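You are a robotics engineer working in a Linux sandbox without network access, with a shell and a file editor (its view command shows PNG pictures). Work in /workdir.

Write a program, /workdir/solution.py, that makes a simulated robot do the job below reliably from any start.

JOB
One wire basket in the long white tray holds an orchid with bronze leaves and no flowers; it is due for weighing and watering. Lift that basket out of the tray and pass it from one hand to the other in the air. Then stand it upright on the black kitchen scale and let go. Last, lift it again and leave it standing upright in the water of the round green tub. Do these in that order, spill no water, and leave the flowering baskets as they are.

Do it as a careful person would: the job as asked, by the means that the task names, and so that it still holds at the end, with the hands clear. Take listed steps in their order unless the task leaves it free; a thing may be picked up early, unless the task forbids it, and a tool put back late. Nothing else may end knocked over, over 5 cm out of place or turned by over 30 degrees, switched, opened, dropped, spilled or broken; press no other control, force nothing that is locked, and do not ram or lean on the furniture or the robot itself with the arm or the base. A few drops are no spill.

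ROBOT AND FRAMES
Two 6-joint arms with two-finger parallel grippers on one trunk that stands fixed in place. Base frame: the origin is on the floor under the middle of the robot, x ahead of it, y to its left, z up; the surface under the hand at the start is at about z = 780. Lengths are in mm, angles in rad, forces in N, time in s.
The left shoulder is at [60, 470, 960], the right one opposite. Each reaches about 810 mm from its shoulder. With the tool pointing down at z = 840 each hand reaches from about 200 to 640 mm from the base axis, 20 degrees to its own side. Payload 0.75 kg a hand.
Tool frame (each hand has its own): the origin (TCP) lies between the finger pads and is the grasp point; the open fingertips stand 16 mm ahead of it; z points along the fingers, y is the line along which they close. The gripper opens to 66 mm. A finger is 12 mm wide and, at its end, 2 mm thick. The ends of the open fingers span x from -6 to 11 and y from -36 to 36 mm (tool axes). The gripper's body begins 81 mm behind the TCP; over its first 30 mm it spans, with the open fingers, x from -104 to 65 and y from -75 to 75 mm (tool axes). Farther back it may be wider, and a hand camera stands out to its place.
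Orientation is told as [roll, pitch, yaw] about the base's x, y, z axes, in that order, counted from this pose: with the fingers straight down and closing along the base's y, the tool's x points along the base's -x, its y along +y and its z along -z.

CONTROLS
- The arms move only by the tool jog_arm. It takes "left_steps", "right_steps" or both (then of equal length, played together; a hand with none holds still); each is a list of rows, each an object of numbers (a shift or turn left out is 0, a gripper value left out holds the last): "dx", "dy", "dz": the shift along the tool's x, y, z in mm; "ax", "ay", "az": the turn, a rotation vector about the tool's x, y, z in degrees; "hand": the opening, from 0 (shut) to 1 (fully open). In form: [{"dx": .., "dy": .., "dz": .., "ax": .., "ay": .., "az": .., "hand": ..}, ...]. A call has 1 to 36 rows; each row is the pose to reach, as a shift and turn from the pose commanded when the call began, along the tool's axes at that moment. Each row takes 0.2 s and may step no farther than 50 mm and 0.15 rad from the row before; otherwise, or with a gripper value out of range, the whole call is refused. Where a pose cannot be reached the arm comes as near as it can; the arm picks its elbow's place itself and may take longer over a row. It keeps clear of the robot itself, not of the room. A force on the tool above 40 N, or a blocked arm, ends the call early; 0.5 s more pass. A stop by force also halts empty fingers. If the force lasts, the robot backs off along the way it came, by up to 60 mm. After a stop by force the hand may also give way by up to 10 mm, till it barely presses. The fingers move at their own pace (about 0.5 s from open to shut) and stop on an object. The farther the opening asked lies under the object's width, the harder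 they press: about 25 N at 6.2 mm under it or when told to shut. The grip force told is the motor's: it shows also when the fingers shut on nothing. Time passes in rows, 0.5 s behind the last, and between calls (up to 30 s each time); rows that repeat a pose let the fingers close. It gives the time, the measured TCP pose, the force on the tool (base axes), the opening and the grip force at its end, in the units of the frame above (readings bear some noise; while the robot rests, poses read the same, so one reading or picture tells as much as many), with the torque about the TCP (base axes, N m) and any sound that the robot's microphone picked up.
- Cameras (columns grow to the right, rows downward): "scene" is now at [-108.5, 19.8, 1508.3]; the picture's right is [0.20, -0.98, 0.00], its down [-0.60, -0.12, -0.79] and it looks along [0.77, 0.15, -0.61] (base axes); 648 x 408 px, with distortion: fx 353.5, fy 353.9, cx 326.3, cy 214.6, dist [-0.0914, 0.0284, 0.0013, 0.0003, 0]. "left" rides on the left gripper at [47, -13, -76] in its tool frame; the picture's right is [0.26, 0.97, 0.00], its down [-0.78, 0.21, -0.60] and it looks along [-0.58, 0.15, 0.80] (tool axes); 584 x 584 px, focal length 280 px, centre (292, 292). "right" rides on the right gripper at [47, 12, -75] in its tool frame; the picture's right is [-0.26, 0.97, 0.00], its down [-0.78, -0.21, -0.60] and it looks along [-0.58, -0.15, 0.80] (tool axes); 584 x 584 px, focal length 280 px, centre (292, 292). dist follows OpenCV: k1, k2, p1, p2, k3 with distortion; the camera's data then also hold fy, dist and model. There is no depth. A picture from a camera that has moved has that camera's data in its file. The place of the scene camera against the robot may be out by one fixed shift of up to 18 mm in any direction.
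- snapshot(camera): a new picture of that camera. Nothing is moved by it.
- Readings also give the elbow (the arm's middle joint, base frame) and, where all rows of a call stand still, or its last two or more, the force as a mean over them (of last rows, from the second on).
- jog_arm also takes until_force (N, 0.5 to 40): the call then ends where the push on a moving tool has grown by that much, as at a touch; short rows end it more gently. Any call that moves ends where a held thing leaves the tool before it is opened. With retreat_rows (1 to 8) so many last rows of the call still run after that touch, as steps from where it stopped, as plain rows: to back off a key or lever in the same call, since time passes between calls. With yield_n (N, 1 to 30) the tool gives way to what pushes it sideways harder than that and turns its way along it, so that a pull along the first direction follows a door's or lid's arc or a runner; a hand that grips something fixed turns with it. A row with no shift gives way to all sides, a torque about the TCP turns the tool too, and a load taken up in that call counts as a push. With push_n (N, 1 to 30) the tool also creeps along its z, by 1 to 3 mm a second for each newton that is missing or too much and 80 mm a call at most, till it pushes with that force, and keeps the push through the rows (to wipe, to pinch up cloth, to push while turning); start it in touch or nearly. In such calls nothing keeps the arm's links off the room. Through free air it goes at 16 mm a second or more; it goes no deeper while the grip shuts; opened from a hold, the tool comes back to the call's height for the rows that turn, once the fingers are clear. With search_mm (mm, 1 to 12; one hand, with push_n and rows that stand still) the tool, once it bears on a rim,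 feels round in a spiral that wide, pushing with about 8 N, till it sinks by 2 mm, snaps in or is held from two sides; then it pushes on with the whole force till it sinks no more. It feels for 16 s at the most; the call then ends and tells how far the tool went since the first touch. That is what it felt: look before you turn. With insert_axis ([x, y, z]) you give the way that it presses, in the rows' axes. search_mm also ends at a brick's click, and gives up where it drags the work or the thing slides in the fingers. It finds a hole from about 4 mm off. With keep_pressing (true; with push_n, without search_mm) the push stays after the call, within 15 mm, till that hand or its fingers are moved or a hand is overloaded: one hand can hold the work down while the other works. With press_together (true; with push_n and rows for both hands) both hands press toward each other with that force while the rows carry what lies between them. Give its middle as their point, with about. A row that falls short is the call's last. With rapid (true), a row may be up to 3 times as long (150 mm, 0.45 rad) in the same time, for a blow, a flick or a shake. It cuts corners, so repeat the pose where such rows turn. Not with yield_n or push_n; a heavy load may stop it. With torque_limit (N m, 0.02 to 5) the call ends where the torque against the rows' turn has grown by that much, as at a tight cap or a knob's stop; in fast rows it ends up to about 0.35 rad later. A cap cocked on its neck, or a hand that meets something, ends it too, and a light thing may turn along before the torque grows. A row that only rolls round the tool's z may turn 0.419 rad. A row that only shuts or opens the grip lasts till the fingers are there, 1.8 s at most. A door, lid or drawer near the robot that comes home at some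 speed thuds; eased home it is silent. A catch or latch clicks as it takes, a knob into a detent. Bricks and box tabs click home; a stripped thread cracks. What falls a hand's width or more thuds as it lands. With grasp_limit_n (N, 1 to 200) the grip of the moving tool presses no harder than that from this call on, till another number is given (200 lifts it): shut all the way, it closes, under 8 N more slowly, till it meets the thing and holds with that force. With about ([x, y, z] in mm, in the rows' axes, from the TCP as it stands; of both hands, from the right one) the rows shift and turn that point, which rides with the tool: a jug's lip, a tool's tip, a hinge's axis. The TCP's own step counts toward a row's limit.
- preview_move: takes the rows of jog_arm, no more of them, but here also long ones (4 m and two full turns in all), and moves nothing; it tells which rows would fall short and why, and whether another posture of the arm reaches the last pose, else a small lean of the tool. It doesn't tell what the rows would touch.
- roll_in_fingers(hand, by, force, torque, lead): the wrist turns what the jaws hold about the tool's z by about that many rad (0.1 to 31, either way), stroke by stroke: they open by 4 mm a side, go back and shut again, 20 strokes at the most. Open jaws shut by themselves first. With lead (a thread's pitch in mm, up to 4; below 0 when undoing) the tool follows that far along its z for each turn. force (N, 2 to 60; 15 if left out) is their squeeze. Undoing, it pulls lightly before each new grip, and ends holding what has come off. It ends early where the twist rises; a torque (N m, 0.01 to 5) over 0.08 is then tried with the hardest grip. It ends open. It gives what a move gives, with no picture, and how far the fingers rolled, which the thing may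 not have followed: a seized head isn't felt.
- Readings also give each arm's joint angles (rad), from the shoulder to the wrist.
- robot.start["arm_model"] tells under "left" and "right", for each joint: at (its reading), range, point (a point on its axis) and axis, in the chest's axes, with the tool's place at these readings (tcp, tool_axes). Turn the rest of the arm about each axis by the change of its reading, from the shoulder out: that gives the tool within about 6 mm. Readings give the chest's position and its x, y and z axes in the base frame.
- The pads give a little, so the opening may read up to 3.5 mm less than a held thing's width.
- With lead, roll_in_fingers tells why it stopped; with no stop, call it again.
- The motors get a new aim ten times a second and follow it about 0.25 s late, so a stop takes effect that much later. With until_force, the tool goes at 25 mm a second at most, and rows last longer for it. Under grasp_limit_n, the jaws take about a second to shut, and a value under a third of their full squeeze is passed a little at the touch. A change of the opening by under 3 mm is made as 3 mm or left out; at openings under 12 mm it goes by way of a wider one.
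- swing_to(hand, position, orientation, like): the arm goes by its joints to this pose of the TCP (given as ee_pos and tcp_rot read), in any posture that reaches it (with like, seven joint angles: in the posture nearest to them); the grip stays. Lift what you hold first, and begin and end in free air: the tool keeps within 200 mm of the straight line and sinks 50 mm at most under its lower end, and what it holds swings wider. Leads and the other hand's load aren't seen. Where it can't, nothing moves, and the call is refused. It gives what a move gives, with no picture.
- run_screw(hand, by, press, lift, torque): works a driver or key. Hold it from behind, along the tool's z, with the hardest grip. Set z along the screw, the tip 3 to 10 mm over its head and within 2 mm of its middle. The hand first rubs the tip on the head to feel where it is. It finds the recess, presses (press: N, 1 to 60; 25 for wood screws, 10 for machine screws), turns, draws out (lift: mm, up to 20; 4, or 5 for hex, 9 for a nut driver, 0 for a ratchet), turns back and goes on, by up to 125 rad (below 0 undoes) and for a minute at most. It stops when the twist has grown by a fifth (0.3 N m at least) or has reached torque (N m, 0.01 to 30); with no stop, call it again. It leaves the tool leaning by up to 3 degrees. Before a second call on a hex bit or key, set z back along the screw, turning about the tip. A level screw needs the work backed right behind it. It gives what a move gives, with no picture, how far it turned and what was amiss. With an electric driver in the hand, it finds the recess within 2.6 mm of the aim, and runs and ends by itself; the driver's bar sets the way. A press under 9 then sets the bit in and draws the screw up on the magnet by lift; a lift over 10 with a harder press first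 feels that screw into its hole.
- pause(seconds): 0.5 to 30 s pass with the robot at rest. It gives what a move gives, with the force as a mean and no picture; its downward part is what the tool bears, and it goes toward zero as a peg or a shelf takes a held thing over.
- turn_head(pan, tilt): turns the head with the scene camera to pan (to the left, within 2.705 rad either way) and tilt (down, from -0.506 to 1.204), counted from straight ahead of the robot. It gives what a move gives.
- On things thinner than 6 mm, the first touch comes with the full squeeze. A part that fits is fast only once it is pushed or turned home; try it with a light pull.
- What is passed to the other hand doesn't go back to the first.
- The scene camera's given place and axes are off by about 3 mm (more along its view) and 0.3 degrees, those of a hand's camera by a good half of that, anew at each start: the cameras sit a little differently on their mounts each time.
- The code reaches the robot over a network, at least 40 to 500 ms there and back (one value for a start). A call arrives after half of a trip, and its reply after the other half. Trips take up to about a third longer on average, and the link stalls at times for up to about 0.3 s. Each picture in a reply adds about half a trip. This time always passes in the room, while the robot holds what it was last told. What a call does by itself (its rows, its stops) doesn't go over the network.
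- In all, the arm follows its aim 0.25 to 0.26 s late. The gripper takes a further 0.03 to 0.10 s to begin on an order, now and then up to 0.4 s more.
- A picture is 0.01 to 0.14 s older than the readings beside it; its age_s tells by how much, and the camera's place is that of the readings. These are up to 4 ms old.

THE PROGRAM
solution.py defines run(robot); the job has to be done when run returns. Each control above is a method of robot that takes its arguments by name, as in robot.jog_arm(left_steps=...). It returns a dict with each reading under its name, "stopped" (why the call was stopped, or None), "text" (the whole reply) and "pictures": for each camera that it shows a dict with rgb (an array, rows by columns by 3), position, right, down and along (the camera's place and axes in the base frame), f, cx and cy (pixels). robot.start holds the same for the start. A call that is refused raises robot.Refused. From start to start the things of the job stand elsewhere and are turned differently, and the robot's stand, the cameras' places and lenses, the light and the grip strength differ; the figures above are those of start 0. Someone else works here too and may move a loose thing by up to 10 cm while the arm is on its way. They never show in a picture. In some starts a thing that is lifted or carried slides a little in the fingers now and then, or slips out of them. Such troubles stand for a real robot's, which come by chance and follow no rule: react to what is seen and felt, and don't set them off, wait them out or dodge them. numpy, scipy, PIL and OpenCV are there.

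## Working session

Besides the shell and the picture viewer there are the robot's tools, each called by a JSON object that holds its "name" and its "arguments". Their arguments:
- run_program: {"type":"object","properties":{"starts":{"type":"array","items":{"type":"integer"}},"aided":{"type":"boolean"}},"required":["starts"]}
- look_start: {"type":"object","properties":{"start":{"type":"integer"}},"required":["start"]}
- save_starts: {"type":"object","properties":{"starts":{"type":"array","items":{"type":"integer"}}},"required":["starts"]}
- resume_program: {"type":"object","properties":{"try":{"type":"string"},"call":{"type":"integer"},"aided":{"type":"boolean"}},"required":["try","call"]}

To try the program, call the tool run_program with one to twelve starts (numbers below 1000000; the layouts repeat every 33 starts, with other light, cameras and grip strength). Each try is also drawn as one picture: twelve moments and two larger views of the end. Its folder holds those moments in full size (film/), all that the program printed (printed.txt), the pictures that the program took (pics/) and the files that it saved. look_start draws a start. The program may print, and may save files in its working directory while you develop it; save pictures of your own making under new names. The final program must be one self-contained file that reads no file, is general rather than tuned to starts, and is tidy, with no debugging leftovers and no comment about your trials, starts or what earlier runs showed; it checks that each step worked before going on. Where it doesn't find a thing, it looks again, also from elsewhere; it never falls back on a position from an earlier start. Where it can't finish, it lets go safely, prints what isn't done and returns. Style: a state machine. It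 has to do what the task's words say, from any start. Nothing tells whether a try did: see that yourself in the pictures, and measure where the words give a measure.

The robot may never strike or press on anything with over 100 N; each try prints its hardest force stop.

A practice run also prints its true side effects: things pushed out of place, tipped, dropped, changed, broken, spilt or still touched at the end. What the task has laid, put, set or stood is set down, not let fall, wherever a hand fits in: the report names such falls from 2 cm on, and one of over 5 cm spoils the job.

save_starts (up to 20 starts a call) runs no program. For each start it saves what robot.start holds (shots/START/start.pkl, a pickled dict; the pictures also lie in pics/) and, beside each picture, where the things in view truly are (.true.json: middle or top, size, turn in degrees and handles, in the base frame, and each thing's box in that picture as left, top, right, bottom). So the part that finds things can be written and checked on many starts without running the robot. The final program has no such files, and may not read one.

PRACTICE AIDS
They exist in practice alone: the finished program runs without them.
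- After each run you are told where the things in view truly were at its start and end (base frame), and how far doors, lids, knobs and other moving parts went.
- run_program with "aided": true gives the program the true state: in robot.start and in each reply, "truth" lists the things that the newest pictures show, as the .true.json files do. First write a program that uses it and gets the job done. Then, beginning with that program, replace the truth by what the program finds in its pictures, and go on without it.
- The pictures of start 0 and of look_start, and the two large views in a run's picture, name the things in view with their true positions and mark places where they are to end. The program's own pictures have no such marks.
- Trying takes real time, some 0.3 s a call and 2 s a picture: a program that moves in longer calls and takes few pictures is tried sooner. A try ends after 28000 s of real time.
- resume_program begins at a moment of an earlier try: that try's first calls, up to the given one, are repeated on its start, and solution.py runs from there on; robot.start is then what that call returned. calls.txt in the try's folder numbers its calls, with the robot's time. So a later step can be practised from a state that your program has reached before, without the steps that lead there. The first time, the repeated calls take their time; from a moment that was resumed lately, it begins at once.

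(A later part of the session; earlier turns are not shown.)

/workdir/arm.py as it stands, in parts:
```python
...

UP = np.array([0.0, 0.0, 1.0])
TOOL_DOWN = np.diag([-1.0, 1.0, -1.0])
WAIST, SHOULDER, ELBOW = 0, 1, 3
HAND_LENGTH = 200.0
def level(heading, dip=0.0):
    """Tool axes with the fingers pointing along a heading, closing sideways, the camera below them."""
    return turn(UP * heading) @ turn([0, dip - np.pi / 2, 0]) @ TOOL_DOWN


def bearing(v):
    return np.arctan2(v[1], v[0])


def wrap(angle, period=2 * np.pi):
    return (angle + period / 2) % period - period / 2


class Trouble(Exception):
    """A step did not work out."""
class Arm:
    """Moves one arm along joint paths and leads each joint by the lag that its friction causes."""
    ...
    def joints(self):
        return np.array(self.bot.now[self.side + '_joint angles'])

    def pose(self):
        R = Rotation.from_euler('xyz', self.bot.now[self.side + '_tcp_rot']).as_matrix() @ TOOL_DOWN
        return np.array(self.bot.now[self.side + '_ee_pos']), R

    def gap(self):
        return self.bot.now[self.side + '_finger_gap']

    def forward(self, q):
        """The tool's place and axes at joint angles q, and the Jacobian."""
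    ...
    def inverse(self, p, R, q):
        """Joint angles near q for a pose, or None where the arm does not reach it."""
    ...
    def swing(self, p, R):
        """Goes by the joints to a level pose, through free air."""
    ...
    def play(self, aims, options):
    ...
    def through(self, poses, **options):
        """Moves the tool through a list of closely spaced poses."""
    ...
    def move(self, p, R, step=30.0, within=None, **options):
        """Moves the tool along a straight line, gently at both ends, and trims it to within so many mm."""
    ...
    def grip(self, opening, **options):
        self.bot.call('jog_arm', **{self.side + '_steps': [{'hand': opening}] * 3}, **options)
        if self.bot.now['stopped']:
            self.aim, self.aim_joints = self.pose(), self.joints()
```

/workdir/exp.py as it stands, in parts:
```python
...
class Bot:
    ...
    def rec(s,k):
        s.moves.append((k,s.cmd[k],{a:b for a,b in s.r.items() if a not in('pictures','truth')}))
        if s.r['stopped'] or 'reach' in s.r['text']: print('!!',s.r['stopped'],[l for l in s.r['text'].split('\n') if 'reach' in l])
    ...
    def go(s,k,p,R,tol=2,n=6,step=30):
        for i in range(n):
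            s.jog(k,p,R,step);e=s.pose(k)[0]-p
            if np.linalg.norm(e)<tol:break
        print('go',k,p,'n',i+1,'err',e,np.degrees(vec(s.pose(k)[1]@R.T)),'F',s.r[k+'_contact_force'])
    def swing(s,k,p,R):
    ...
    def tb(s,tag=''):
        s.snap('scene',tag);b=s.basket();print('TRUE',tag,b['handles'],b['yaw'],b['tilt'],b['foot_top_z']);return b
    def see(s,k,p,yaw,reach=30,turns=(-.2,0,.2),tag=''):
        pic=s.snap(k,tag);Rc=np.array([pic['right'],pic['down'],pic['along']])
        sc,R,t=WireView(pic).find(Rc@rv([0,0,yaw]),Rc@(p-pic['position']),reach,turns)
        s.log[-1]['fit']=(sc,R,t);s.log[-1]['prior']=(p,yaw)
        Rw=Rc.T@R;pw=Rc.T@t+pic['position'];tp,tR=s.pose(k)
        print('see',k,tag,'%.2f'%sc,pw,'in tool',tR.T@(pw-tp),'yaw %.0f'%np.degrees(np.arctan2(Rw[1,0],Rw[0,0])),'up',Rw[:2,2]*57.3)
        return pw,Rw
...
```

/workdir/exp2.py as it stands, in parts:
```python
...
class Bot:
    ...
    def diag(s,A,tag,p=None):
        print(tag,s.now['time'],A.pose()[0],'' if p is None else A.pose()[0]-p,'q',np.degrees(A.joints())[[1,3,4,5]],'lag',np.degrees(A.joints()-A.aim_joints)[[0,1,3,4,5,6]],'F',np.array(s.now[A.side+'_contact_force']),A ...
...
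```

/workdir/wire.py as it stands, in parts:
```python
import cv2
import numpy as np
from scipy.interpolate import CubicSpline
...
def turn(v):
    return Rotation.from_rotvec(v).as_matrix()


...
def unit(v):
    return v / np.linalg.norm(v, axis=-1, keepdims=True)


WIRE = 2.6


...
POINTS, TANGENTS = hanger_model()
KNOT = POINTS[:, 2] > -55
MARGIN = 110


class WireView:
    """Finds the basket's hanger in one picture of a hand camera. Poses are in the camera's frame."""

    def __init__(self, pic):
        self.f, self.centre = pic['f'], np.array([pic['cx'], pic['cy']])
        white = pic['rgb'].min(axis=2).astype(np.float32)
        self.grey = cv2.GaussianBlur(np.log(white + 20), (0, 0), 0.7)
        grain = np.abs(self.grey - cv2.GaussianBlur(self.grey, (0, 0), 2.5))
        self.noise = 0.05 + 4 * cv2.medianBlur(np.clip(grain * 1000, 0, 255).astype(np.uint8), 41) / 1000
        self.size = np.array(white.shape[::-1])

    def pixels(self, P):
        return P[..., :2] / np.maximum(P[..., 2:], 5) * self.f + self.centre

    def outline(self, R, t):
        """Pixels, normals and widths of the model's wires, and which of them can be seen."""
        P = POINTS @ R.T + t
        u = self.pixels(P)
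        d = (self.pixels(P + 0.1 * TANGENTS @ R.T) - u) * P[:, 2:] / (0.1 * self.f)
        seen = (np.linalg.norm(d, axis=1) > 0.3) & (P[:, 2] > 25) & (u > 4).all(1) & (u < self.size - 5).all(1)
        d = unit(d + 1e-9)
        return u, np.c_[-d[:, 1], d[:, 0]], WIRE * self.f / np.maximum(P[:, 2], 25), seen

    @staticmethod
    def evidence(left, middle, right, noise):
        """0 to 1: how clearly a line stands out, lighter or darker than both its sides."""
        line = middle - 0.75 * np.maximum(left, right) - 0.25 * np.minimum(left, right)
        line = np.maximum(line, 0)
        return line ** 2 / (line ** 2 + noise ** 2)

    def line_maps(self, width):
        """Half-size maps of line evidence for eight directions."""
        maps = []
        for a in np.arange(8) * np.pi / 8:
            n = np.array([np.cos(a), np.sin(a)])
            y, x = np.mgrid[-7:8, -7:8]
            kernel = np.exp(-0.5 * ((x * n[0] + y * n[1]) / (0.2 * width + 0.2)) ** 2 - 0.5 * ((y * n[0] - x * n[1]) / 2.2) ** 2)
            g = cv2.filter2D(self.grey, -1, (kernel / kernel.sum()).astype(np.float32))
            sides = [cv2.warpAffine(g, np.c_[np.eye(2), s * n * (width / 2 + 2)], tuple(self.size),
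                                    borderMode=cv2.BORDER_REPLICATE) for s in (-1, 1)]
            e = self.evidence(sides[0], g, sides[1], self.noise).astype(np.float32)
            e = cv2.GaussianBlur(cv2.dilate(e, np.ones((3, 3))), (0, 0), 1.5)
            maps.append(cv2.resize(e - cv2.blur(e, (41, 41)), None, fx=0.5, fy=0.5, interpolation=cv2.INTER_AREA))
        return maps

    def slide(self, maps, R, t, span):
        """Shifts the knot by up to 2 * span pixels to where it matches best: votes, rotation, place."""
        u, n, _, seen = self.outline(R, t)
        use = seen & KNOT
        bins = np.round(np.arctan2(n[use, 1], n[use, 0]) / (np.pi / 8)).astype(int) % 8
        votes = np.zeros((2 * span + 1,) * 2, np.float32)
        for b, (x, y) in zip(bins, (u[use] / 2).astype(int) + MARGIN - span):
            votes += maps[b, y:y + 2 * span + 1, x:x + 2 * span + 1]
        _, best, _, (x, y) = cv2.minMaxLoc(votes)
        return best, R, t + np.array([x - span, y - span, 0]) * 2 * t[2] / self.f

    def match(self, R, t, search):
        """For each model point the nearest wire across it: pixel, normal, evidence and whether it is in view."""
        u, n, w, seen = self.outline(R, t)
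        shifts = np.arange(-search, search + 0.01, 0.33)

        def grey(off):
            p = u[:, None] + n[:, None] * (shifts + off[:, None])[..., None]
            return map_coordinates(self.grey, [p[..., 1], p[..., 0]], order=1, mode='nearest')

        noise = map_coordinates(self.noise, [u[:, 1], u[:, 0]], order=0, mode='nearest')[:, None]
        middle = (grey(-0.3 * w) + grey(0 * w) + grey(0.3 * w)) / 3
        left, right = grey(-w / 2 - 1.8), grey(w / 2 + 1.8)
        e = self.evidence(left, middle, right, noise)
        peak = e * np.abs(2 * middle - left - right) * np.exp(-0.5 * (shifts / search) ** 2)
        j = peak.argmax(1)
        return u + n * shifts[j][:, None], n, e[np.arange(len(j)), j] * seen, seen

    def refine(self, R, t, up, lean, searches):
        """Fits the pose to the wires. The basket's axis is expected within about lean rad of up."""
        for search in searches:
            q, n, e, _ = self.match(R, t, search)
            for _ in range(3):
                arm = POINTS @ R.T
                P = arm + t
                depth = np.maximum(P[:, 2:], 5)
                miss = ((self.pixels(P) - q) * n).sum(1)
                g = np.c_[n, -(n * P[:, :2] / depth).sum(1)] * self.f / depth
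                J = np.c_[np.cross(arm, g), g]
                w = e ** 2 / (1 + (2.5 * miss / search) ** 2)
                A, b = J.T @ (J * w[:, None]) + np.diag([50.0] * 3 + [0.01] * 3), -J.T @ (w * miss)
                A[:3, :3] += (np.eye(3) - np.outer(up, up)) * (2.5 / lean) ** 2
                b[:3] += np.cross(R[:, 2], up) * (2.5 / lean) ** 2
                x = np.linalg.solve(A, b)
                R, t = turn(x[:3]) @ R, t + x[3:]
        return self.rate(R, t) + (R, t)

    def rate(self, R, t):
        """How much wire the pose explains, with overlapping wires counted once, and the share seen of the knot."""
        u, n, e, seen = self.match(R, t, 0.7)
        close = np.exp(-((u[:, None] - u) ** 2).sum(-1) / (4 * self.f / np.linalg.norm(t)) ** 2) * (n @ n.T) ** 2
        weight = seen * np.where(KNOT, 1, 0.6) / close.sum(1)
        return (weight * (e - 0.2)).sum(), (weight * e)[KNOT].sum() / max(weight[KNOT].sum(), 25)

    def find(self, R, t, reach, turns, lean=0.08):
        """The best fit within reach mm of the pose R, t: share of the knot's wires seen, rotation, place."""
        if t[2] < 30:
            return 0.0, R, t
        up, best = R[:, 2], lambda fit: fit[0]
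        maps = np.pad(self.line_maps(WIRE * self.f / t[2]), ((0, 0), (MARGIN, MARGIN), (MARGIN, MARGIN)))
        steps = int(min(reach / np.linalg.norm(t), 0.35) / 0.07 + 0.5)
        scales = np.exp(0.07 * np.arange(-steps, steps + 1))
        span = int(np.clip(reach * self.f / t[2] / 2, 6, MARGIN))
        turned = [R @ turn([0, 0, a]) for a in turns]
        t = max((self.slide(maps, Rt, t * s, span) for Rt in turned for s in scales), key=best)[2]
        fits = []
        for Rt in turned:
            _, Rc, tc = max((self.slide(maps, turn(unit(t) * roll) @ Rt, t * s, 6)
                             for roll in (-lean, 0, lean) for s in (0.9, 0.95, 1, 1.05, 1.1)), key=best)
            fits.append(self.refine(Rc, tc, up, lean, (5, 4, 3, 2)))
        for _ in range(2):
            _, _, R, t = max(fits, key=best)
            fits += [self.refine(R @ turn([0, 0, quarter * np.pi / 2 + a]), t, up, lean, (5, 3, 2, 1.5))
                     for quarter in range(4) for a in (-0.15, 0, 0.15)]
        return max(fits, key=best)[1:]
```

View /workdir/v/a.png

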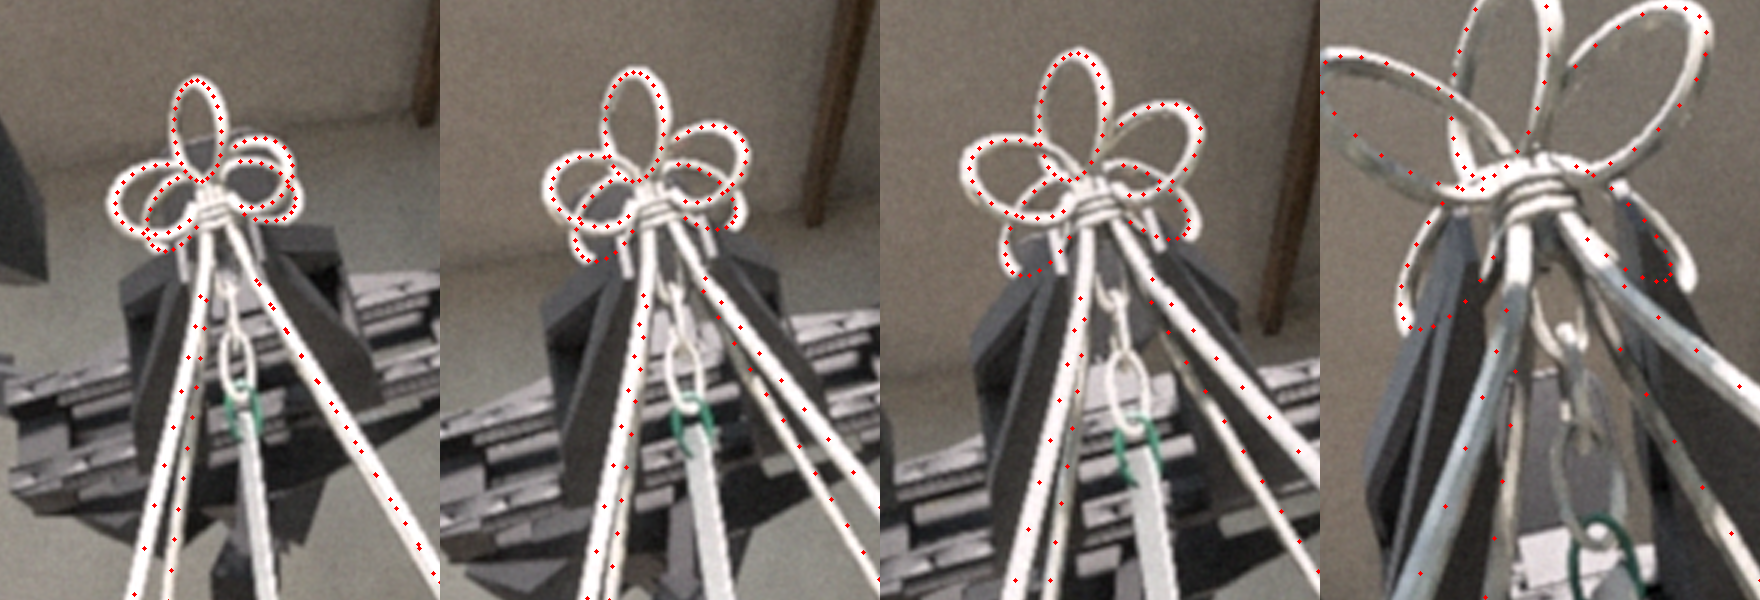

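```bash
cd /workdir && cat > /tmp/t3.py <<'E'
import sys;sys.path.insert(0,'/workdir')
from arm import *
import pickle,json,glob
np.set_printoptions(precision=1,suppress=True)
log,moves=pickle.load(open('runs/006_start18/log.pkl','rb'))
ims=[]
for i in (3,6,9):
    l=log[i];pic=l['pic'];Rc=np.array([pic['right'],pic['down'],pic['along']]);side=l['cam']
    R=Rotation.from_euler('xyz',l['r'][side+'_tcp_rot']).as_matrix()@TOOL_DOWN;p=np.array(l['r'][side+'_ee_pos']);g=l['r'][side+'_finger_gap']
    im=pic['rgb'][:,:,::-1].copy()
    def px(P):
        C=(np.array(P)@R.T+p-pic['position'])@Rc.T;return (C[:,:2]/C[:,2:]*280+292).astype(np.int32)
    for s in(-1,1):
        for k,col in((0,(0,0,255)),(0.33,(0,255,255))):
            P=[(x0+sl*d,s*(g/2+(2+k*d if k else 0)),15-d) for x0,sl,d in((0,-.19,60),(0,-.19,0),(9.5,.27,0),(9.5,.27,60))]
            cv2.polylines(im,[px(P)],False,col,1)
        for d in(15,30,45): cv2.polylines(im,[px([(-.19*d,s*g/2,15-d),(9.5+.27*d,s*g/2,15-d)])],False,(0,255,0),1)
    ims.append(im[::-1,::-1])
cv2.imwrite('v/a.png',np.hstack(ims))
for s in range(20):
    T=json.load(open(f'shots/{s}/pics/000_scene.true.json'))
    T=T if isinstance(T,list) else T['things']
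    b=[t for t in T if t['name']=='bronze wing basket'][0];k=np.array(b['handles'][0])
    o=[(t['name'][:6],(np.array(t['centre'])-k)[:2].astype(int).tolist()) for t in T if 'basket' in t['name'] and t is not b]
    print(s,k,'%.0f'%np.hypot(*(k[:2]-[60,470])),o)
E
python3 /tmp/t3.py
```

```text
0 [ 766.  220. 1007.] 749 []
1 [ 762.  301. 1007.] 722 []
2 [ 778.  396. 1007.] 722 []
3 [ 775.  319. 1007.] 731 []
4 [ 740.  280. 1007.] 706 []
5 [ 741.  351. 1007.] 691 []
6 [ 754.  363. 1007.] 702 []
7 [ 675.  236. 1007.] 658 []
8 [ 789.  370. 1007.] 736 []
9 [ 669.  275. 1007.] 639 []
10 [ 777.  358. 1007.] 726 []
11 [ 719.  291. 1007.] 683 []
12 [ 768.  259. 1007.] 739 []
13 [ 745.  281. 1007.] 711 []
14 [ 764.  280. 1007.] 729 []
15 [ 733.  198. 1007.] 726 []
16 [ 717.  298. 1007.] 679 []
17 [ 728.  245. 1007.] 705 []
18 [ 794.  366. 1007.] 741 []
19 [ 770.  274. 1007.] 737 []
```

View /workdir/v/a.png

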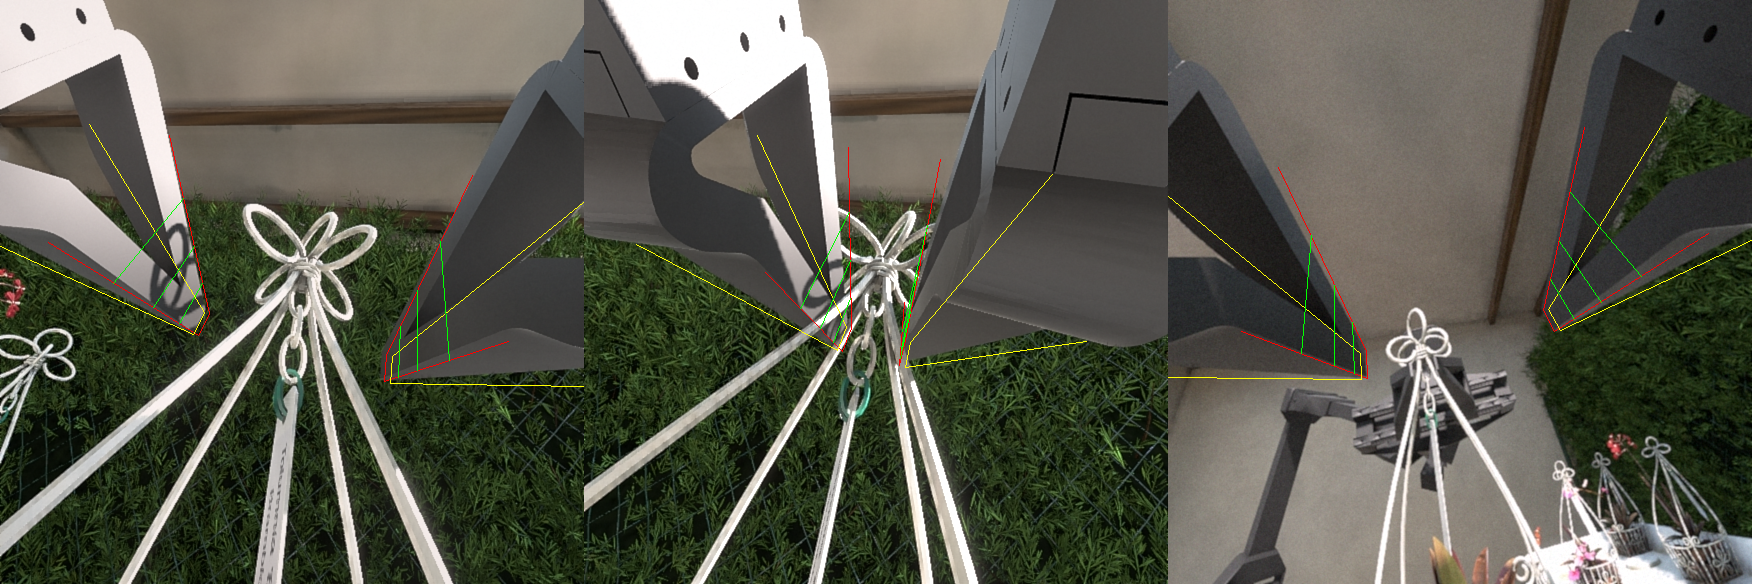

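```bash
cd /workdir && cp wire.py wire_old.py && cat /tmp/t1.py && python3 - <<'E'
s=open('wire.py').read()
a=s.index('class WireView')
s=s[:a]+'''class WireView:
    """Finds the basket's hanger in one picture of a hand camera."""

    def __init__(self, pic, tool, gap):
        self.f, self.centre = pic['f'], np.array([pic['cx'], pic['cy']])
        self.place, self.axes = np.array(pic['position']), np.array([pic['right'], pic['down'], pic['along']])
        self.eye, self.to_tool, self.gap = (self.place - tool[0]) @ tool[1], self.axes @ tool[1], gap
        white = pic['rgb'].min(axis=2).astype(np.float32)
        self.grey = cv2.GaussianBlur(np.log(white + 20), (0, 0), 0.7)
        grain = np.abs(self.grey - cv2.GaussianBlur(self.grey, (0, 0), 2.5))
        self.noise = 0.05 + 4 * cv2.medianBlur(np.clip(grain * 1000, 0, 255).astype(np.uint8), 41) / 1000
        self.size = np.array(white.shape[::-1])

    def pixels(self, P):
        return P[..., :2] / np.maximum(P[..., 2:], 5) * self.f + self.centre

    def behind_fingers(self, P):
        """Which points of the camera's frame the hand's own wedge-shaped fingers hide."""
        rays = P @ self.to_tool
        thickness = np.array([0, 4, 9, 15] * 2)[:, None]
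        faces = np.repeat([-1, 1], 4)[:, None] * (self.gap / 2 + thickness)
        share = (faces - self.eye[1]) / (rays[:, 1] + 1e-9)
        x, back = self.eye[0] + share * rays[:, 0], 15 - self.eye[2] - share * rays[:, 2]
        inside = (back > 3 * thickness - 6 * (thickness > 0)) & (x > -0.19 * back) & (x < 9.5 + 0.27 * back)
        return (inside & (share > 0) & (share < 1)).any(0)

    def outline(self, R, t):
        """Pixels, normals and widths of the model's wires, and which of them can be seen."""
        P = POINTS @ R.T + t
        u = self.pixels(P)
        d = (self.pixels(P + 0.1 * TANGENTS @ R.T) - u) * P[:, 2:] / (0.1 * self.f)
        seen = (np.linalg.norm(d, axis=1) > 0.3) & (P[:, 2] > 25) & (u > 4).all(1) & (u < self.size - 5).all(1)
        d = unit(d + 1e-9)
        return u, np.c_[-d[:, 1], d[:, 0]], WIRE * self.f / np.maximum(P[:, 2], 25), seen & ~self.behind_fingers(P)

    @staticmethod
    def evidence(left, middle, right, noise):
        """0 to 1: how clearly a line stands out lighter than its sides, or darker against a bright ground."""
        low, high = np.minimum(left, right), np.maximum(left, right)
        light = middle - 0.75 * high - 0.25 * low
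        dark = (0.75 * low + 0.25 * high - middle) * np.clip((low - BRIGHT) / 0.25, 0, 1)
        line = np.maximum(np.maximum(light, dark), 0)
        return line ** 2 / (line ** 2 + noise ** 2)

    def line_maps(self, width):
        """Half-size maps of line evidence for eight directions."""
        maps = []
        for a in np.arange(8) * np.pi / 8:
            n = np.array([np.cos(a), np.sin(a)])
            y, x = np.mgrid[-7:8, -7:8]
            across, along = x * n[0] + y * n[1], y * n[0] - x * n[1]
            kernel = np.exp(-0.5 * (across / (0.2 * width + 0.2)) ** 2 - 0.5 * (along / 2.2) ** 2)
            g = cv2.filter2D(self.grey, -1, (kernel / kernel.sum()).astype(np.float32))
            sides = [cv2.warpAffine(g, np.c_[np.eye(2), s * n * (width / 2 + 2)], tuple(self.size),
                                    borderMode=cv2.BORDER_REPLICATE) for s in (-1, 1)]
            e = self.evidence(sides[0], g, sides[1], self.noise).astype(np.float32)
            e = cv2.GaussianBlur(cv2.dilate(e, np.ones((3, 3))), (0, 0), 1.5)
            maps.append(cv2.resize(e - cv2.blur(e, (41, 41)), None, fx=0.5, fy=0.5, interpolation=cv2.INTER_AREA))
        return np.pad(maps, ((0, 0), (MARGIN, MARGIN), (MARGIN, MARGIN)))

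    def slide(self, maps, R, t, span):
        """Shifts the knot by up to 2 * span pixels to where it matches best: votes, rotation, place."""
        u, n, _, seen = self.outline(R, t)
        use = seen & KNOT
        bins = np.round(np.arctan2(n[use, 1], n[use, 0]) / (np.pi / 8)).astype(int) % 8
        votes = np.zeros((2 * span + 1,) * 2, np.float32)
        for b, (x, y) in zip(bins, (u[use] / 2).astype(int) + MARGIN - span):
            votes += maps[b, y:y + 2 * span + 1, x:x + 2 * span + 1]
        _, best, _, (x, y) = cv2.minMaxLoc(votes)
        return best, R, t + np.array([x - span, y - span, 0]) * 2 * t[2] / self.f

    def match(self, R, t, search):
        """For each model point the nearest wire across it: pixel, normal, evidence and whether it is in view."""
        u, n, w, seen = self.outline(R, t)
        shifts = np.arange(-search, search + 0.01, 0.33)

        def grey(off):
            p = u[:, None] + n[:, None] * (shifts + off[:, None])[..., None]
            return map_coordinates(self.grey, [p[..., 1], p[..., 0]], order=1, mode='nearest')

        noise = map_coordinates(self.noise, [u[:, 1], u[:, 0]], order=0, mode='nearest')[:, None]
        middle = (grey(-0.3 * w) + grey(0 * w) + grey(0.3 * w)) / 3
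        left, right = grey(-w / 2 - 1.8), grey(w / 2 + 1.8)
        e = self.evidence(left, middle, right, noise)
        j = (e * np.abs(2 * middle - left - right) * np.exp(-0.5 * (shifts / search) ** 2)).argmax(1)
        return u + n * shifts[j][:, None], n, e[np.arange(len(j)), j] * seen, seen

    def refine(self, R, t, up, lean, searches):
        """Fits the pose to the wires. The basket's axis is expected within about lean rad of up."""
        for search in searches:
            search *= max(1, 110 / np.linalg.norm(t)) if search > 2 else 1
            q, n, e, _ = self.match(R, t, search)
            for _ in range(3):
                arm = POINTS @ R.T
                P = arm + t
                depth = np.maximum(P[:, 2:], 5)
                miss = ((self.pixels(P) - q) * n).sum(1)
                g = np.c_[n, -(n * P[:, :2] / depth).sum(1)] * self.f / depth
                J = np.c_[np.cross(arm, g), g]
                w = e ** 2 / (1 + (2.5 * miss / search) ** 2)
                A, b = J.T @ (J * w[:, None]) + np.diag([50.0] * 3 + [0.01] * 3), -J.T @ (w * miss)
                A[:3, :3] += (np.eye(3) - np.outer(up, up)) * (2.5 / lean) ** 2
                b[:3] += np.cross(R[:, 2], up) * (2.5 / lean) ** 2
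                x = np.linalg.solve(A, b)
                R, t = turn(x[:3]) @ R, t + x[3:]
        return self.rate(R, t) + (R, t)

    def rate(self, R, t):
        """How much wire the pose explains, with overlapping wires counted once, and the share seen of the knot."""
        u, n, e, seen = self.match(R, t, 0.7)
        close = np.exp(-((u[:, None] - u) ** 2).sum(-1) / (4 * self.f / np.linalg.norm(t)) ** 2) * (n @ n.T) ** 2
        weight = seen * np.where(KNOT, 1, 0.6) / close.sum(1)
        return (weight * (e - 0.2)).sum(), (weight * e)[KNOT].sum() / max(weight[KNOT].sum(), 25)

    def find(self, place, axes, reach, turns, lean):
        """The best fit within reach mm of a pose of the base frame, turned by one of turns or by quarters."""
        R, t = self.axes @ axes, self.axes @ (place - self.place)
        if t[2] < 30:
            return Sight(place, axes, 0.0, 0.0)
        up, best = R[:, 2], lambda fit: fit[0]
        across = unit(np.cross(up, t))
        maps = self.line_maps(WIRE * self.f / t[2])
        steps = int(min(reach / np.linalg.norm(t), 0.35) / 0.07 + 0.5)
        scales = np.exp(0.07 * np.arange(-steps, steps + 1))
        span = int(np.clip(reach * self.f / t[2] / 2, 6, MARGIN))
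        leans = (-lean, 0, lean)
        turned = [turn(across * pitch) @ R @ turn(UP * a) for a in turns for pitch in leans]
        votes = sorted((max((self.slide(maps, Rt, t * s, span) for s in scales), key=best) for Rt in turned), key=best)
        places = [votes[-1][2]]
        for _, _, other in votes[::-1]:
            if len(places) < 3 and all(np.linalg.norm(unit(other) - unit(p)) > 0.05 for p in places):
                places.append(other)
        fits = []
        for t in places:
            starts = [max((self.slide(maps, turn(unit(t) * roll) @ Rt, t * s, 6) for roll in leans
                           for s in (0.9, 0.95, 1, 1.05, 1.1)), key=best) for Rt in turned]
            fits += [self.refine(Rc, tc, up, lean, (5, 4, 3, 2)) for _, Rc, tc in sorted(starts, key=best)[-12:]]
        for _ in range(2):
            _, _, R, t = max(fits, key=best)
            fits += [self.refine(R @ turn(UP * (quarter * np.pi / 2 + a)), t, up, lean, (5, 3, 2, 1.5))
                     for quarter in range(4) for a in (-0.15, 0, 0.15)]
        score, share, R, t = max(fits, key=best)
        crosswise = max(fit[0] for fit in fits if abs(fit[2][:, 0] @ R[:, 0]) < 0.5)
        return Sight(self.axes.T @ t + self.place, self.axes.T @ R, share, score - crosswise)
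'''
s=s.replace("import cv2\n","from collections import namedtuple\n\nimport cv2\n",1)
s=s.replace("MARGIN = 110\n","MARGIN = 110\nBRIGHT = np.log(150)\n\n# A hanger as seen: its collar and axes, the share of its wires seen, and the lead over the fit turned by a quarter.\nSight = namedtuple('Sight', 'place axes share lead')\n")
s=s.replace("WIRE = 2.6\n","UP = np.array([0.0, 0.0, 1.0])\nWIRE = 2.6\n")
open('wire.py','w').write(s)
s=open('arm.py').read().replace("UP = np.array([0.0, 0.0, 1.0])\n","");open('arm.py','w').write(s)
E
nproc; python3 -c "
import pickle;d=pickle.load(open('/workdir/ba2.pkl','rb'));print(type(d),len(d));print([type(x) for x in d])"; ls runs/*/log.pkl
```

```text
import sys;sys.path.insert(0,'/workdir')
from wire import *
import pickle,time
np.set_printoptions(precision=1,suppress=True)
m,views=pickle.load(open('ba2.pkl','rb'))
rng=np.random.default_rng(0)
for v in views:
    pic=v['pic'];Rc=np.array([pic['right'],pic['down'],pic['along']])
    t=Rc@(np.array(v['b']['handles'][0])+rng.uniform(-15,15,3)-pic['position'])
    t0=time.time();s,R,t=WireView(pic).find(Rc,t,50,np.radians(np.arange(0,180,10)))
    print(v['run'],'%.2f'%s,t-v['t'],np.degrees(rotvec(v['R'].T@R)),'%.1fs'%(time.time()-t0))
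2
<class 'tuple'> 2
[<class 'numpy.ndarray'>, <class 'list'>]
runs/002_start0/log.pkl
runs/003_start16/log.pkl
runs/003_start7/log.pkl
runs/003_start9/log.pkl
runs/004_start0/log.pkl
runs/005_start0/log.pkl
runs/006_start18/log.pkl
```

```bash
cd /workdir && cat > exp2.py <<'E'
import pickle
from arm import *
np.set_printoptions(precision=1,suppress=True,linewidth=160)
class Bot:
    def __init__(s,robot):
        s.robot=robot;s.now=dict(robot.start);s.log=[];s.moves=[];s.truth=robot.start.get('truth')
        s.L=Arm(s,'left');s.R=Arm(s,'right')
    def call(s,name,**kw):
        o=getattr(s.robot,name)(**kw);s.now.update(o)
        s.moves.append((name,kw,{a:b for a,b in o.items() if a not in('pictures','truth')}))
        if o['stopped'] or 'sound' in o['text']: print('!!',o['stopped'],[l for l in o['text'].split('\n') if 'sound' in l])
        return o
    def snap(s,cam,tag=''):
        o=s.robot.snapshot(camera=cam);s.truth=o.get('truth');s.now.update(o)
        s.log.append(dict(cam=cam,tag=tag,pic=o['pictures'][cam],truth=s.truth,r={a:b for a,b in s.now.items() if a not in('pictures','truth')}))
        return o['pictures'][cam]
    def thing(s,n): return [t for t in s.truth if t['name']==n][0]
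    def tb(s,tag=''):
        s.snap('scene',tag)
        try: b=s.thing('bronze wing basket')
        except IndexError: return
        print('TRUE',tag,np.array(b['handles'][0]),'lean',np.array(b['handles'][0])-b['centre'],'yaw',b['yaw']+45,'tilt',b['tilt'],'foot',b['foot_top_z'][0],'gaps',s.L.gap(),s.R.gap(),'N',s.now['left_gripper_force'],s.now['right_gripper_force']);return b
    def see(s,A,p,axes,reach=30,turns=(-.2,0,.2),lean=.1,tag=''):
        pic=s.snap(A.side,tag)
        S=WireView(pic,A.pose(),A.gap()).find(p,axes,reach,turns,lean)
        s.log[-1]['fit']=tuple(S);s.log[-1]['prior']=(p,axes,reach,turns,lean)
        tp,tR=A.pose()
        print('see',A.side,tag,'%.2f %.1f'%(S.share,S.lead),S.place,'in tool',tR.T@(S.place-tp),'yaw %.0f'%np.degrees(bearing(S.axes[:,0])),'up',S.axes[:2,2]*57.3,'up in tool',(tR.T@S.axes[:,2])[1:]*57.3)
        return S
    def diag(s,A,tag,p=None):
        print(tag,s.now['time'],A.pose()[0],'' if p is None else A.pose()[0]-p,'q',np.degrees(A.joints())[[1,3,4,5]],'lag',np.degrees(A.joints()-A.aim_joints)[[0,1,3,4,5,6]],'F',np.array(s.now[A.side+'_contact_force']),A.gap())
    def save(s): pickle.dump((s.log,s.moves),open('log.pkl','wb'))
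E
cat > show.py <<'E'
import sys,glob;sys.path.insert(0,'/workdir')
from wire import *
import pickle
log,moves=pickle.load(open(glob.glob(f'runs/{sys.argv[1]}/log.pkl')[0],'rb'))
idx=[int(a) for a in sys.argv[2:]]
if not idx: print([(i,l['cam'][0],l['tag']) for i,l in enumerate(log)]);sys.exit()
ims=[]
for i in idx:
    l=log[i];pic=l['pic'];im=pic['rgb'][:,:,::-1].copy()
    if 'fit' in l:
        p,R=l['fit'][:2];P=(POINTS@R.T+p-pic['position'])@np.array([pic['right'],pic['down'],pic['along']]).T;u=P[:,:2]/P[:,2:]*pic['f']+292
        for x,y in u: cv2.circle(im,(int(x+.5),int(y+.5)),1,(0,0,255),-1)
    if l['cam']!='scene': im=im[::-1,::-1].copy()
    else: im=np.pad(im[:,32:616],((88,88),(0,0),(0,0)))
    cv2.putText(im,f"{i} {l['cam']} {l['tag']} "+('%.2f'%l['fit'][2] if 'fit' in l else ''),(5,20),0,.6,(0,255,255),2);ims.append(im)
n=3 if len(ims)!=4 else 2
while len(ims)%n and len(ims)>n: ims.append(ims[0]*0)
cv2.imwrite('v/a.png',np.vstack([np.hstack(ims[i:i+n]) for i in range(0,len(ims),n)]))
E
cat > solution.py <<'E'
import sys;sys.path.insert(0,'/workdir')
from exp2 import *
rad=np.radians
ALL=rad(np.arange(0,180,15))
NECK=np.array([-13.,0,-12]);PITCH=rad(-10)
RING=np.array([35.,0,-8]);DIP=rad(15)
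def run(robot):
    B=Bot(robot)
    try: job(B)
    finally: B.save()
def setdown(B,A,z_pred,tag):
    p,R=A.pose();p=p.copy()
    for dz in np.arange(20,-26,-7.5):
        p[2]=z_pred+dz
        q=A.inverse(p,R,A.joints())
        if dz==20: A.move(p,R,step=15);lag=A.joints()-A.aim_joints
        else: A.play([q-lag]*3,{})
        B.diag(A,f'{tag} {dz}',p);b=B.tb()
        if b and b['foot_top_z'][0]<(799 if tag=='scale' else 785.5) and b['tilt']<3:
            if locals().get('hit'): break
            hit=True
def neck(B,A,S,h):
    R=level(h,PITCH);u=level(h)[:,2]
    for back in (100,45,0,0):
        p=S.place-R@NECK-back*u
        A.move(p,R,within=1.5 if back==0 else None);B.diag(A,'at',p)
        S=B.see(A,S.place,S.axes,30,tag=f'back{back}')
    A.grip(19/66);B.tb('shut')
    return B.see(A,S.place,S.axes,10,(-.4,-.2,0,.2,.4),tag='shut'),R
def held(B,A,S,was,tag):
    p,R=A.pose();M=R@was[1].T
    return B.see(A,p+M@(S.place-was[0]),M@S.axes,12,(-.3,0,.3),.15,tag=tag),(p,R)
def job(B):
    L,Rt=B.L,B.R
    b=B.thing('bronze wing basket');k=np.array(b['handles'][0]);yaw=rad(b['yaw']+45)
    pan=np.array(B.thing('kitchen scale pan')['top']);tub=np.array(B.thing('soak tub')['top'])
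    print('pan',pan,'tub',tub)
    h0=bearing(k-L.shoulder)
    h=h0+np.clip(wrap(yaw+np.pi/4-h0,np.pi/2),-.35,.35);print('head',np.degrees([h0,h,yaw,wrap(yaw+np.pi/4-h,np.pi/2)]))
    R=level(h,PITCH);u=level(h)[:,2]
    L.swing(k-160*u+40*UP,R)
    Rt.swing(np.array([400,-220,1130.]),level(rad(60),DIP))
    S,R=neck(B,L,Sight(k,turn(UP*yaw),0,0),h);was=L.pose()
    q=L.joints();p0,R0=L.pose();poses=[]
    while not poses or poses[-1][0][2]<p0[2]+105:
        q=q.copy();q[ELBOW]-=.03
        p,Rq,_=L.forward(q);poses.append((p+HAND_LENGTH*(R[:,2]-Rq[:,2]),R))
    L.through(poses);B.diag(L,'lifted',poses[-1][0]);B.tb('lifted')
    S,was=held(B,L,S,was,'lifted')
    ring=wrap(bearing(S.axes[:,0])-rad(12)-h-np.pi,np.pi)   # ring plane relative to straight opposite
    spread=np.pi+np.clip(ring,rad(-47),rad(25));print('ring',np.degrees([ring,spread]))
    hl=-spread/2
    w=poses[-1][0]-HAND_LENGTH*R[:,2]
    hs=np.linspace(h,-np.pi/2,int((h+np.pi/2)/.06)+1)
    L.through([(w+HAND_LENGTH*level(a,PITCH)[:,2],level(a,PITCH)) for a in hs]);B.diag(L,'yawed');B.tb('yawed')
    S,was=held(B,L,S,was,'yawed')
    R=level(hl,PITCH);H=pan+(223+55)*UP-R@NECK
    L.move(H,R,step=20);B.diag(L,'there',H);B.tb('there')
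    S,was=held(B,L,S,was,'there')
    S=Sight(L.pose()[0]+L.pose()[1]@NECK,S.axes,0,0)
    R=level(hl+spread,DIP);u=level(hl+spread)[:,2]
    for i,back in enumerate((130,70,35,0,0)):
        p=S.place-R@RING-back*u
        Rt.move(p,R,within=1.5 if back==0 else None);B.diag(Rt,'R',p)
        S=B.see(Rt,S.place,S.axes,50 if i==0 else 20,ALL if i==0 else (-.2,0,.2),.15,tag=f'back{back}')
        if S.share<.45: raise Trouble('lost')
    B.tb('around')
    Rt.grip(0);B.tb('both');S=B.see(Rt,S.place,S.axes,10,tag='both');was=Rt.pose()
    L.grip(1);B.tb('left open')
    p,R=L.pose();L.move(p-110*level(hl)[:,2],R,step=20);B.tb('left away')
    L.move(np.array([400,330,1120.]),level(rad(-50)))
    S,was=held(B,Rt,S,was,'held');off=S.place-Rt.pose()[0]
    setdown(B,Rt,798+223-off[2],'scale')
    S,was=held(B,Rt,S,was,'down')
    Rt.grip(1);B.tb('let go')
    p,R=Rt.pose();Rt.move(p-100*u+15*UP,R,step=20);B.tb('away')
    S=B.see(Rt,S.place,turn(UP*bearing(S.axes[:,0])),30,tag='away')
    h0=bearing(S.place-Rt.shoulder);h=h0+wrap(bearing(S.axes[:,0])+np.pi/4-h0,np.pi/2);print('head',np.degrees([h0,h]))
    S,R=neck(B,Rt,S,h);was=Rt.pose()
    Rt.move(was[0]+120*UP,R,step=20);B.diag(Rt,'lifted');B.tb('lifted')
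    S,was=held(B,Rt,S,was,'lifted')
    R=level(bearing(tub-Rt.shoulder),PITCH);off=R@was[1].T@(S.place-was[0])
    Rt.move(np.r_[tub[:2]-off[:2],was[0][2]],R,step=20);B.diag(Rt,'over tub');B.tb('over tub')
    S,was=held(B,Rt,S,was,'over tub');off=S.place-was[0]
    setdown(B,Rt,784+223-off[2],'tub')
    S,was=held(B,Rt,S,was,'down')
    Rt.grip(1);B.tb('let go')
    p,R=Rt.pose();Rt.move(p-100*level(bearing(R[:,2]))[:,2],R,step=20);B.tb('away')
    S=B.see(Rt,S.place,S.axes,30,tag='away')
E
python3 - <<'E'
import sys,time;sys.path.insert(0,'/workdir')
from arm import *
import pickle
np.set_printoptions(precision=1,suppress=True)
log,moves=pickle.load(open('runs/006_start18/log.pkl','rb'))
for i in (0,1,2,3,6,9,10,11,12):
    l=log[i];side=l['cam']
    R=Rotation.from_euler('xyz',l['r'][side+'_tcp_rot']).as_matrix()@TOOL_DOWN;p=np.array(l['r'][side+'_ee_pos']);g=l['r'][side+'_finger_gap']
    t0=time.time();k=l['prior'][0] if i<9 else np.array([415,10,1115.])
    S=WireView(l['pic'],(p,R),g).find(k,np.eye(3),40,np.radians(np.arange(0,180,15)),.15)
    print(i,'%.2f %.1f'%(S.share,S.lead),S.place,R.T@(S.place-p),np.degrees(bearing(S.axes[:,0])).round(),S.axes[:,2]*57.3,'%.1f'%(time.time()-t0))
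E
```

```text
0 0.78 2.9 [799.  382.5 997.7] [  8.   16.8 116.8] 53.0 [-2.4  5.5 57. ] 1.4
1 0.68 0.3 [ 798.9  381.7 1000.1] [-14.9  -1.8  58.3] 53.0 [-4.8  5.2 56.9] 1.6
2 0.67 0.9 [ 802.7  381.4 1008.4] [-25.   -1.1   9.7] 53.0 [-7.3  5.2 56.6] 1.6
3 0.73 1.0 [ 798.3  380.  1003. ] [-18.9   0.1   5.3] -37.0 [-2.7  7.3 56.8] 1.6
6 0.67 3.5 [ 826.9  378.7 1100.1] [-19.6   4.1   5.9] 136.0 [-7.2 -3.2 56.8] 1.4
9 0.74 7.0 [ 401.3    3.1 1112.8] [-39.   16.4 113.4] 133.0 [ -1.6 -14.2  55.5] 0.8
10 0.70 4.4 [ 401.5    6.1 1113.6] [-47.4  -1.7  82.4] 134.0 [ -1.5 -14.3  55.5] 1.4
11 0.73 7.1 [ 401.7    5.5 1113.5] [-52.3   1.1  48.4] 134.0 [ -1.6 -14.8  55.3] 1.4
12 0.54 9.1 [ 400.7    6.1 1113.7] [-37.1   2.9 -14.4] 43.0 [ -3.7 -11.   56.1] 1.6
```

```bash
cd /workdir && python3 - <<'E'
s=open('wire.py').read()
s=s.replace("""            fits += [self.refine(R @ turn(UP * (quarter * np.pi / 2 + a)), t, up, lean, (5, 3, 2, 1.5))
                     for quarter in range(4) for a in (-0.15, 0, 0.15)]""","""            fits += [self.refine(R @ turn(CONE * (quarter * np.pi / 2 + a)), t * s, up, lean, (5, 3, 2, 1.5))
                     for quarter in range(4) for a, s in ((0, 1), (-0.12, 1), (0.12, 1), (0, 0.95), (0, 1.05))]""")
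s=s.replace("KNOT = POINTS[:, 2] > -55\n","KNOT = POINTS[:, 2] > -55\nCONE = unit(np.array([0.025, -0.083, 1]))\n")
open('wire.py','w').write(s)
E
cat > /tmp/t4.py <<'E'
import sys,time;sys.path.insert(0,'/workdir')
from arm import *
import pickle
np.set_printoptions(precision=1,suppress=True)
log,moves=pickle.load(open('runs/006_start18/log.pkl','rb'))
for i in (0,1,2,3,6,9,10,11,12):
    l=log[i];side=l['cam']
    R=Rotation.from_euler('xyz',l['r'][side+'_tcp_rot']).as_matrix()@TOOL_DOWN;p=np.array(l['r'][side+'_ee_pos']);g=l['r'][side+'_finger_gap']
    t0=time.time();k=l['prior'][0] if i<9 else np.array([415,10,1115.])
    S=WireView(l['pic'],(p,R),g).find(k,np.eye(3),40,np.radians(np.arange(0,180,15)),.15)
    print(i,'%.2f %.1f'%(S.share,S.lead),S.place,R.T@(S.place-p),np.degrees(bearing(S.axes[:,0])).round(),S.axes[:,2]*57.3,'%.1f'%(time.time()-t0))
E
python3 /tmp/t4.py
```

```text
0 0.86 6.2 [792.5 382.2 995.9] [  9.2  17.1 110.1] -128.0 [-0.2  2.2 57.3] 1.6
1 0.84 7.2 [794.3 381.9 998.7] [-13.9  -1.1  53.6] -127.0 [-0.1  2.5 57.2] 1.7
2 0.87 4.7 [ 795.4  380.3 1000.4] [-17.7  -1.5   1.7] -128.0 [ 0.5  2.8 57.2] 1.7
3 0.86 3.8 [795.  379.9 999.5] [-15.7   0.3   1.6] -128.0 [ 0.4  2.8 57.2] 1.7
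6 0.66 1.8 [ 828.5  379.3 1101.8] [-21.2   4.5   7.7] 136.0 [-6.8 -3.1 56.8] 1.5
9 0.74 6.9 [ 401.3    3.1 1112.7] [-39.   16.4 113.4] 133.0 [ -1.6 -14.2  55.5] 0.9
10 0.70 5.5 [ 401.4    6.8 1114.2] [-47.9  -1.7  83.1] 134.0 [ -1.5 -14.3  55.5] 1.5
11 0.73 5.6 [ 401.7    5.6 1113.5] [-52.3   1.1  48.5] 134.0 [ -1.6 -14.9  55.3] 1.5
12 0.61 5.0 [ 400.9    6.5 1114. ] [-37.5   2.7 -14. ] 135.0 [ -1.7 -15.6  55.1] 1.6
```

{"name": "run_program", "arguments": {"starts": [18], "aided": true}}

```text
start 18: the program crashed; ended at 0 s after 1 calls; force stops 0; side effects: none; picture: runs/007_start18/film.png
truly, at the start (base frame, mm): bronze wing basket middle [802.0, 364.0, 914.0], turned -174.0 degrees; kitchen scale pan top [378.0, 70.0, 798.0], turned -90.0 degrees; soak tub top [480.0, -150.0, 784.0], turned -90.0 degrees; kitchen scale tare button middle [274.0, 15.0, 799.0], slid to -0.0 (shut 0.0, open 2.0); kitchen scale middle [360.0, 70.0, 789.0], turned -90.0 degrees; soaking tub middle [480.0, -150.0, 831.0], turned -90.0 degrees; feed meter key middle [530.0, 74.0, 797.0], slid to -0.0 (shut 0.0, open 2.0); feed meter middle [530.0, 135.0, 788.0], turned -90.0 degrees; long orchid leaf middle [657.0, -244.0, 927.0], turned to -0.0 degrees (shut -60.0, open 70.0)
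truly, at the end (base frame, mm): bronze wing basket middle [802.0, 364.0, 914.0], turned -174.0 degrees; kitchen scale pan top [378.0, 70.0, 798.0], turned -90.0 degrees; soak tub top [480.0, -150.0, 784.0], turned -90.0 degrees; kitchen scale tare button middle [274.0, 15.0, 799.0], slid to -0.0 (shut 0.0, open 2.0); kitchen scale middle [360.0, 70.0, 789.0], turned -90.0 degrees; soaking tub middle [480.0, -150.0, 831.0], turned -90.0 degrees; feed meter key middle [530.0, 74.0, 797.0], slid to -0.0 (shut 0.0, open 2.0); feed meter middle [530.0, 135.0, 788.0], turned -90.0 degrees; long orchid leaf middle [657.0, -244.0, 927.0], turned to -0.0 degrees (shut -60.0, open 70.0)
truly, parts that move: kitchen scale tare button slides from 0 (shut) to 2 (open) mm: -0 at the start, -0 to -0 on the way, -0 at the end; feed meter key slides from 0 (shut) to 2 (open) mm: -0 at the start, -0 to -0 on the way, -0 at the end; long orchid leaf turns from -60 (shut) to 70 (open) degrees: -0 at the start, -0 to -0 on the way, -0 at the end
pan [378.  70. 798.] tub [ 480. -150.  784.]
head [  -8.1    6.  -129.     0. ]
Traceback (most recent call last):
  File "solution.py", line 9, in run
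    try: job(B)
         ~~~^^^
  File "solution.py", line 41, in job
    L.swing(k-160*u+40*UP,R)
    ~~~~~~~^^^^^^^^^^^^^^^^^
  File "/workdir/arm.py", line 82, in swing
    self.bot.call('swing_to', hand=self.side, position=p.tolist(), orientation=angles.tolist(), like=q.tolist())
    ~~~~~~~~~~~~~^^^^^^^^^^^^^^^^^^^^^^^^^^^^^^^^^^^^^^^^^^^^^^^^^^^^^^^^^^^^^^^^^^^^^^^^^^^^^^^^^^^^^^^^^^^^^^^
  File "/workdir/exp2.py", line 9, in call
    o=getattr(s.robot,name)(**kw);s.now.update(o)
Refused: it found no way there; nothing moved
```

```bash
cd /workdir && sed -i 's/L.swing(k-160\*u+40\*UP,R)/L.swing(k-200*u+120*UP,level(h))/' solution.py && grep -n swing solution.py
```

```text
41:    L.swing(k-200*u+120*UP,level(h))
42:    Rt.swing(np.array([400,-220,1130.]),level(rad(60),DIP))
```

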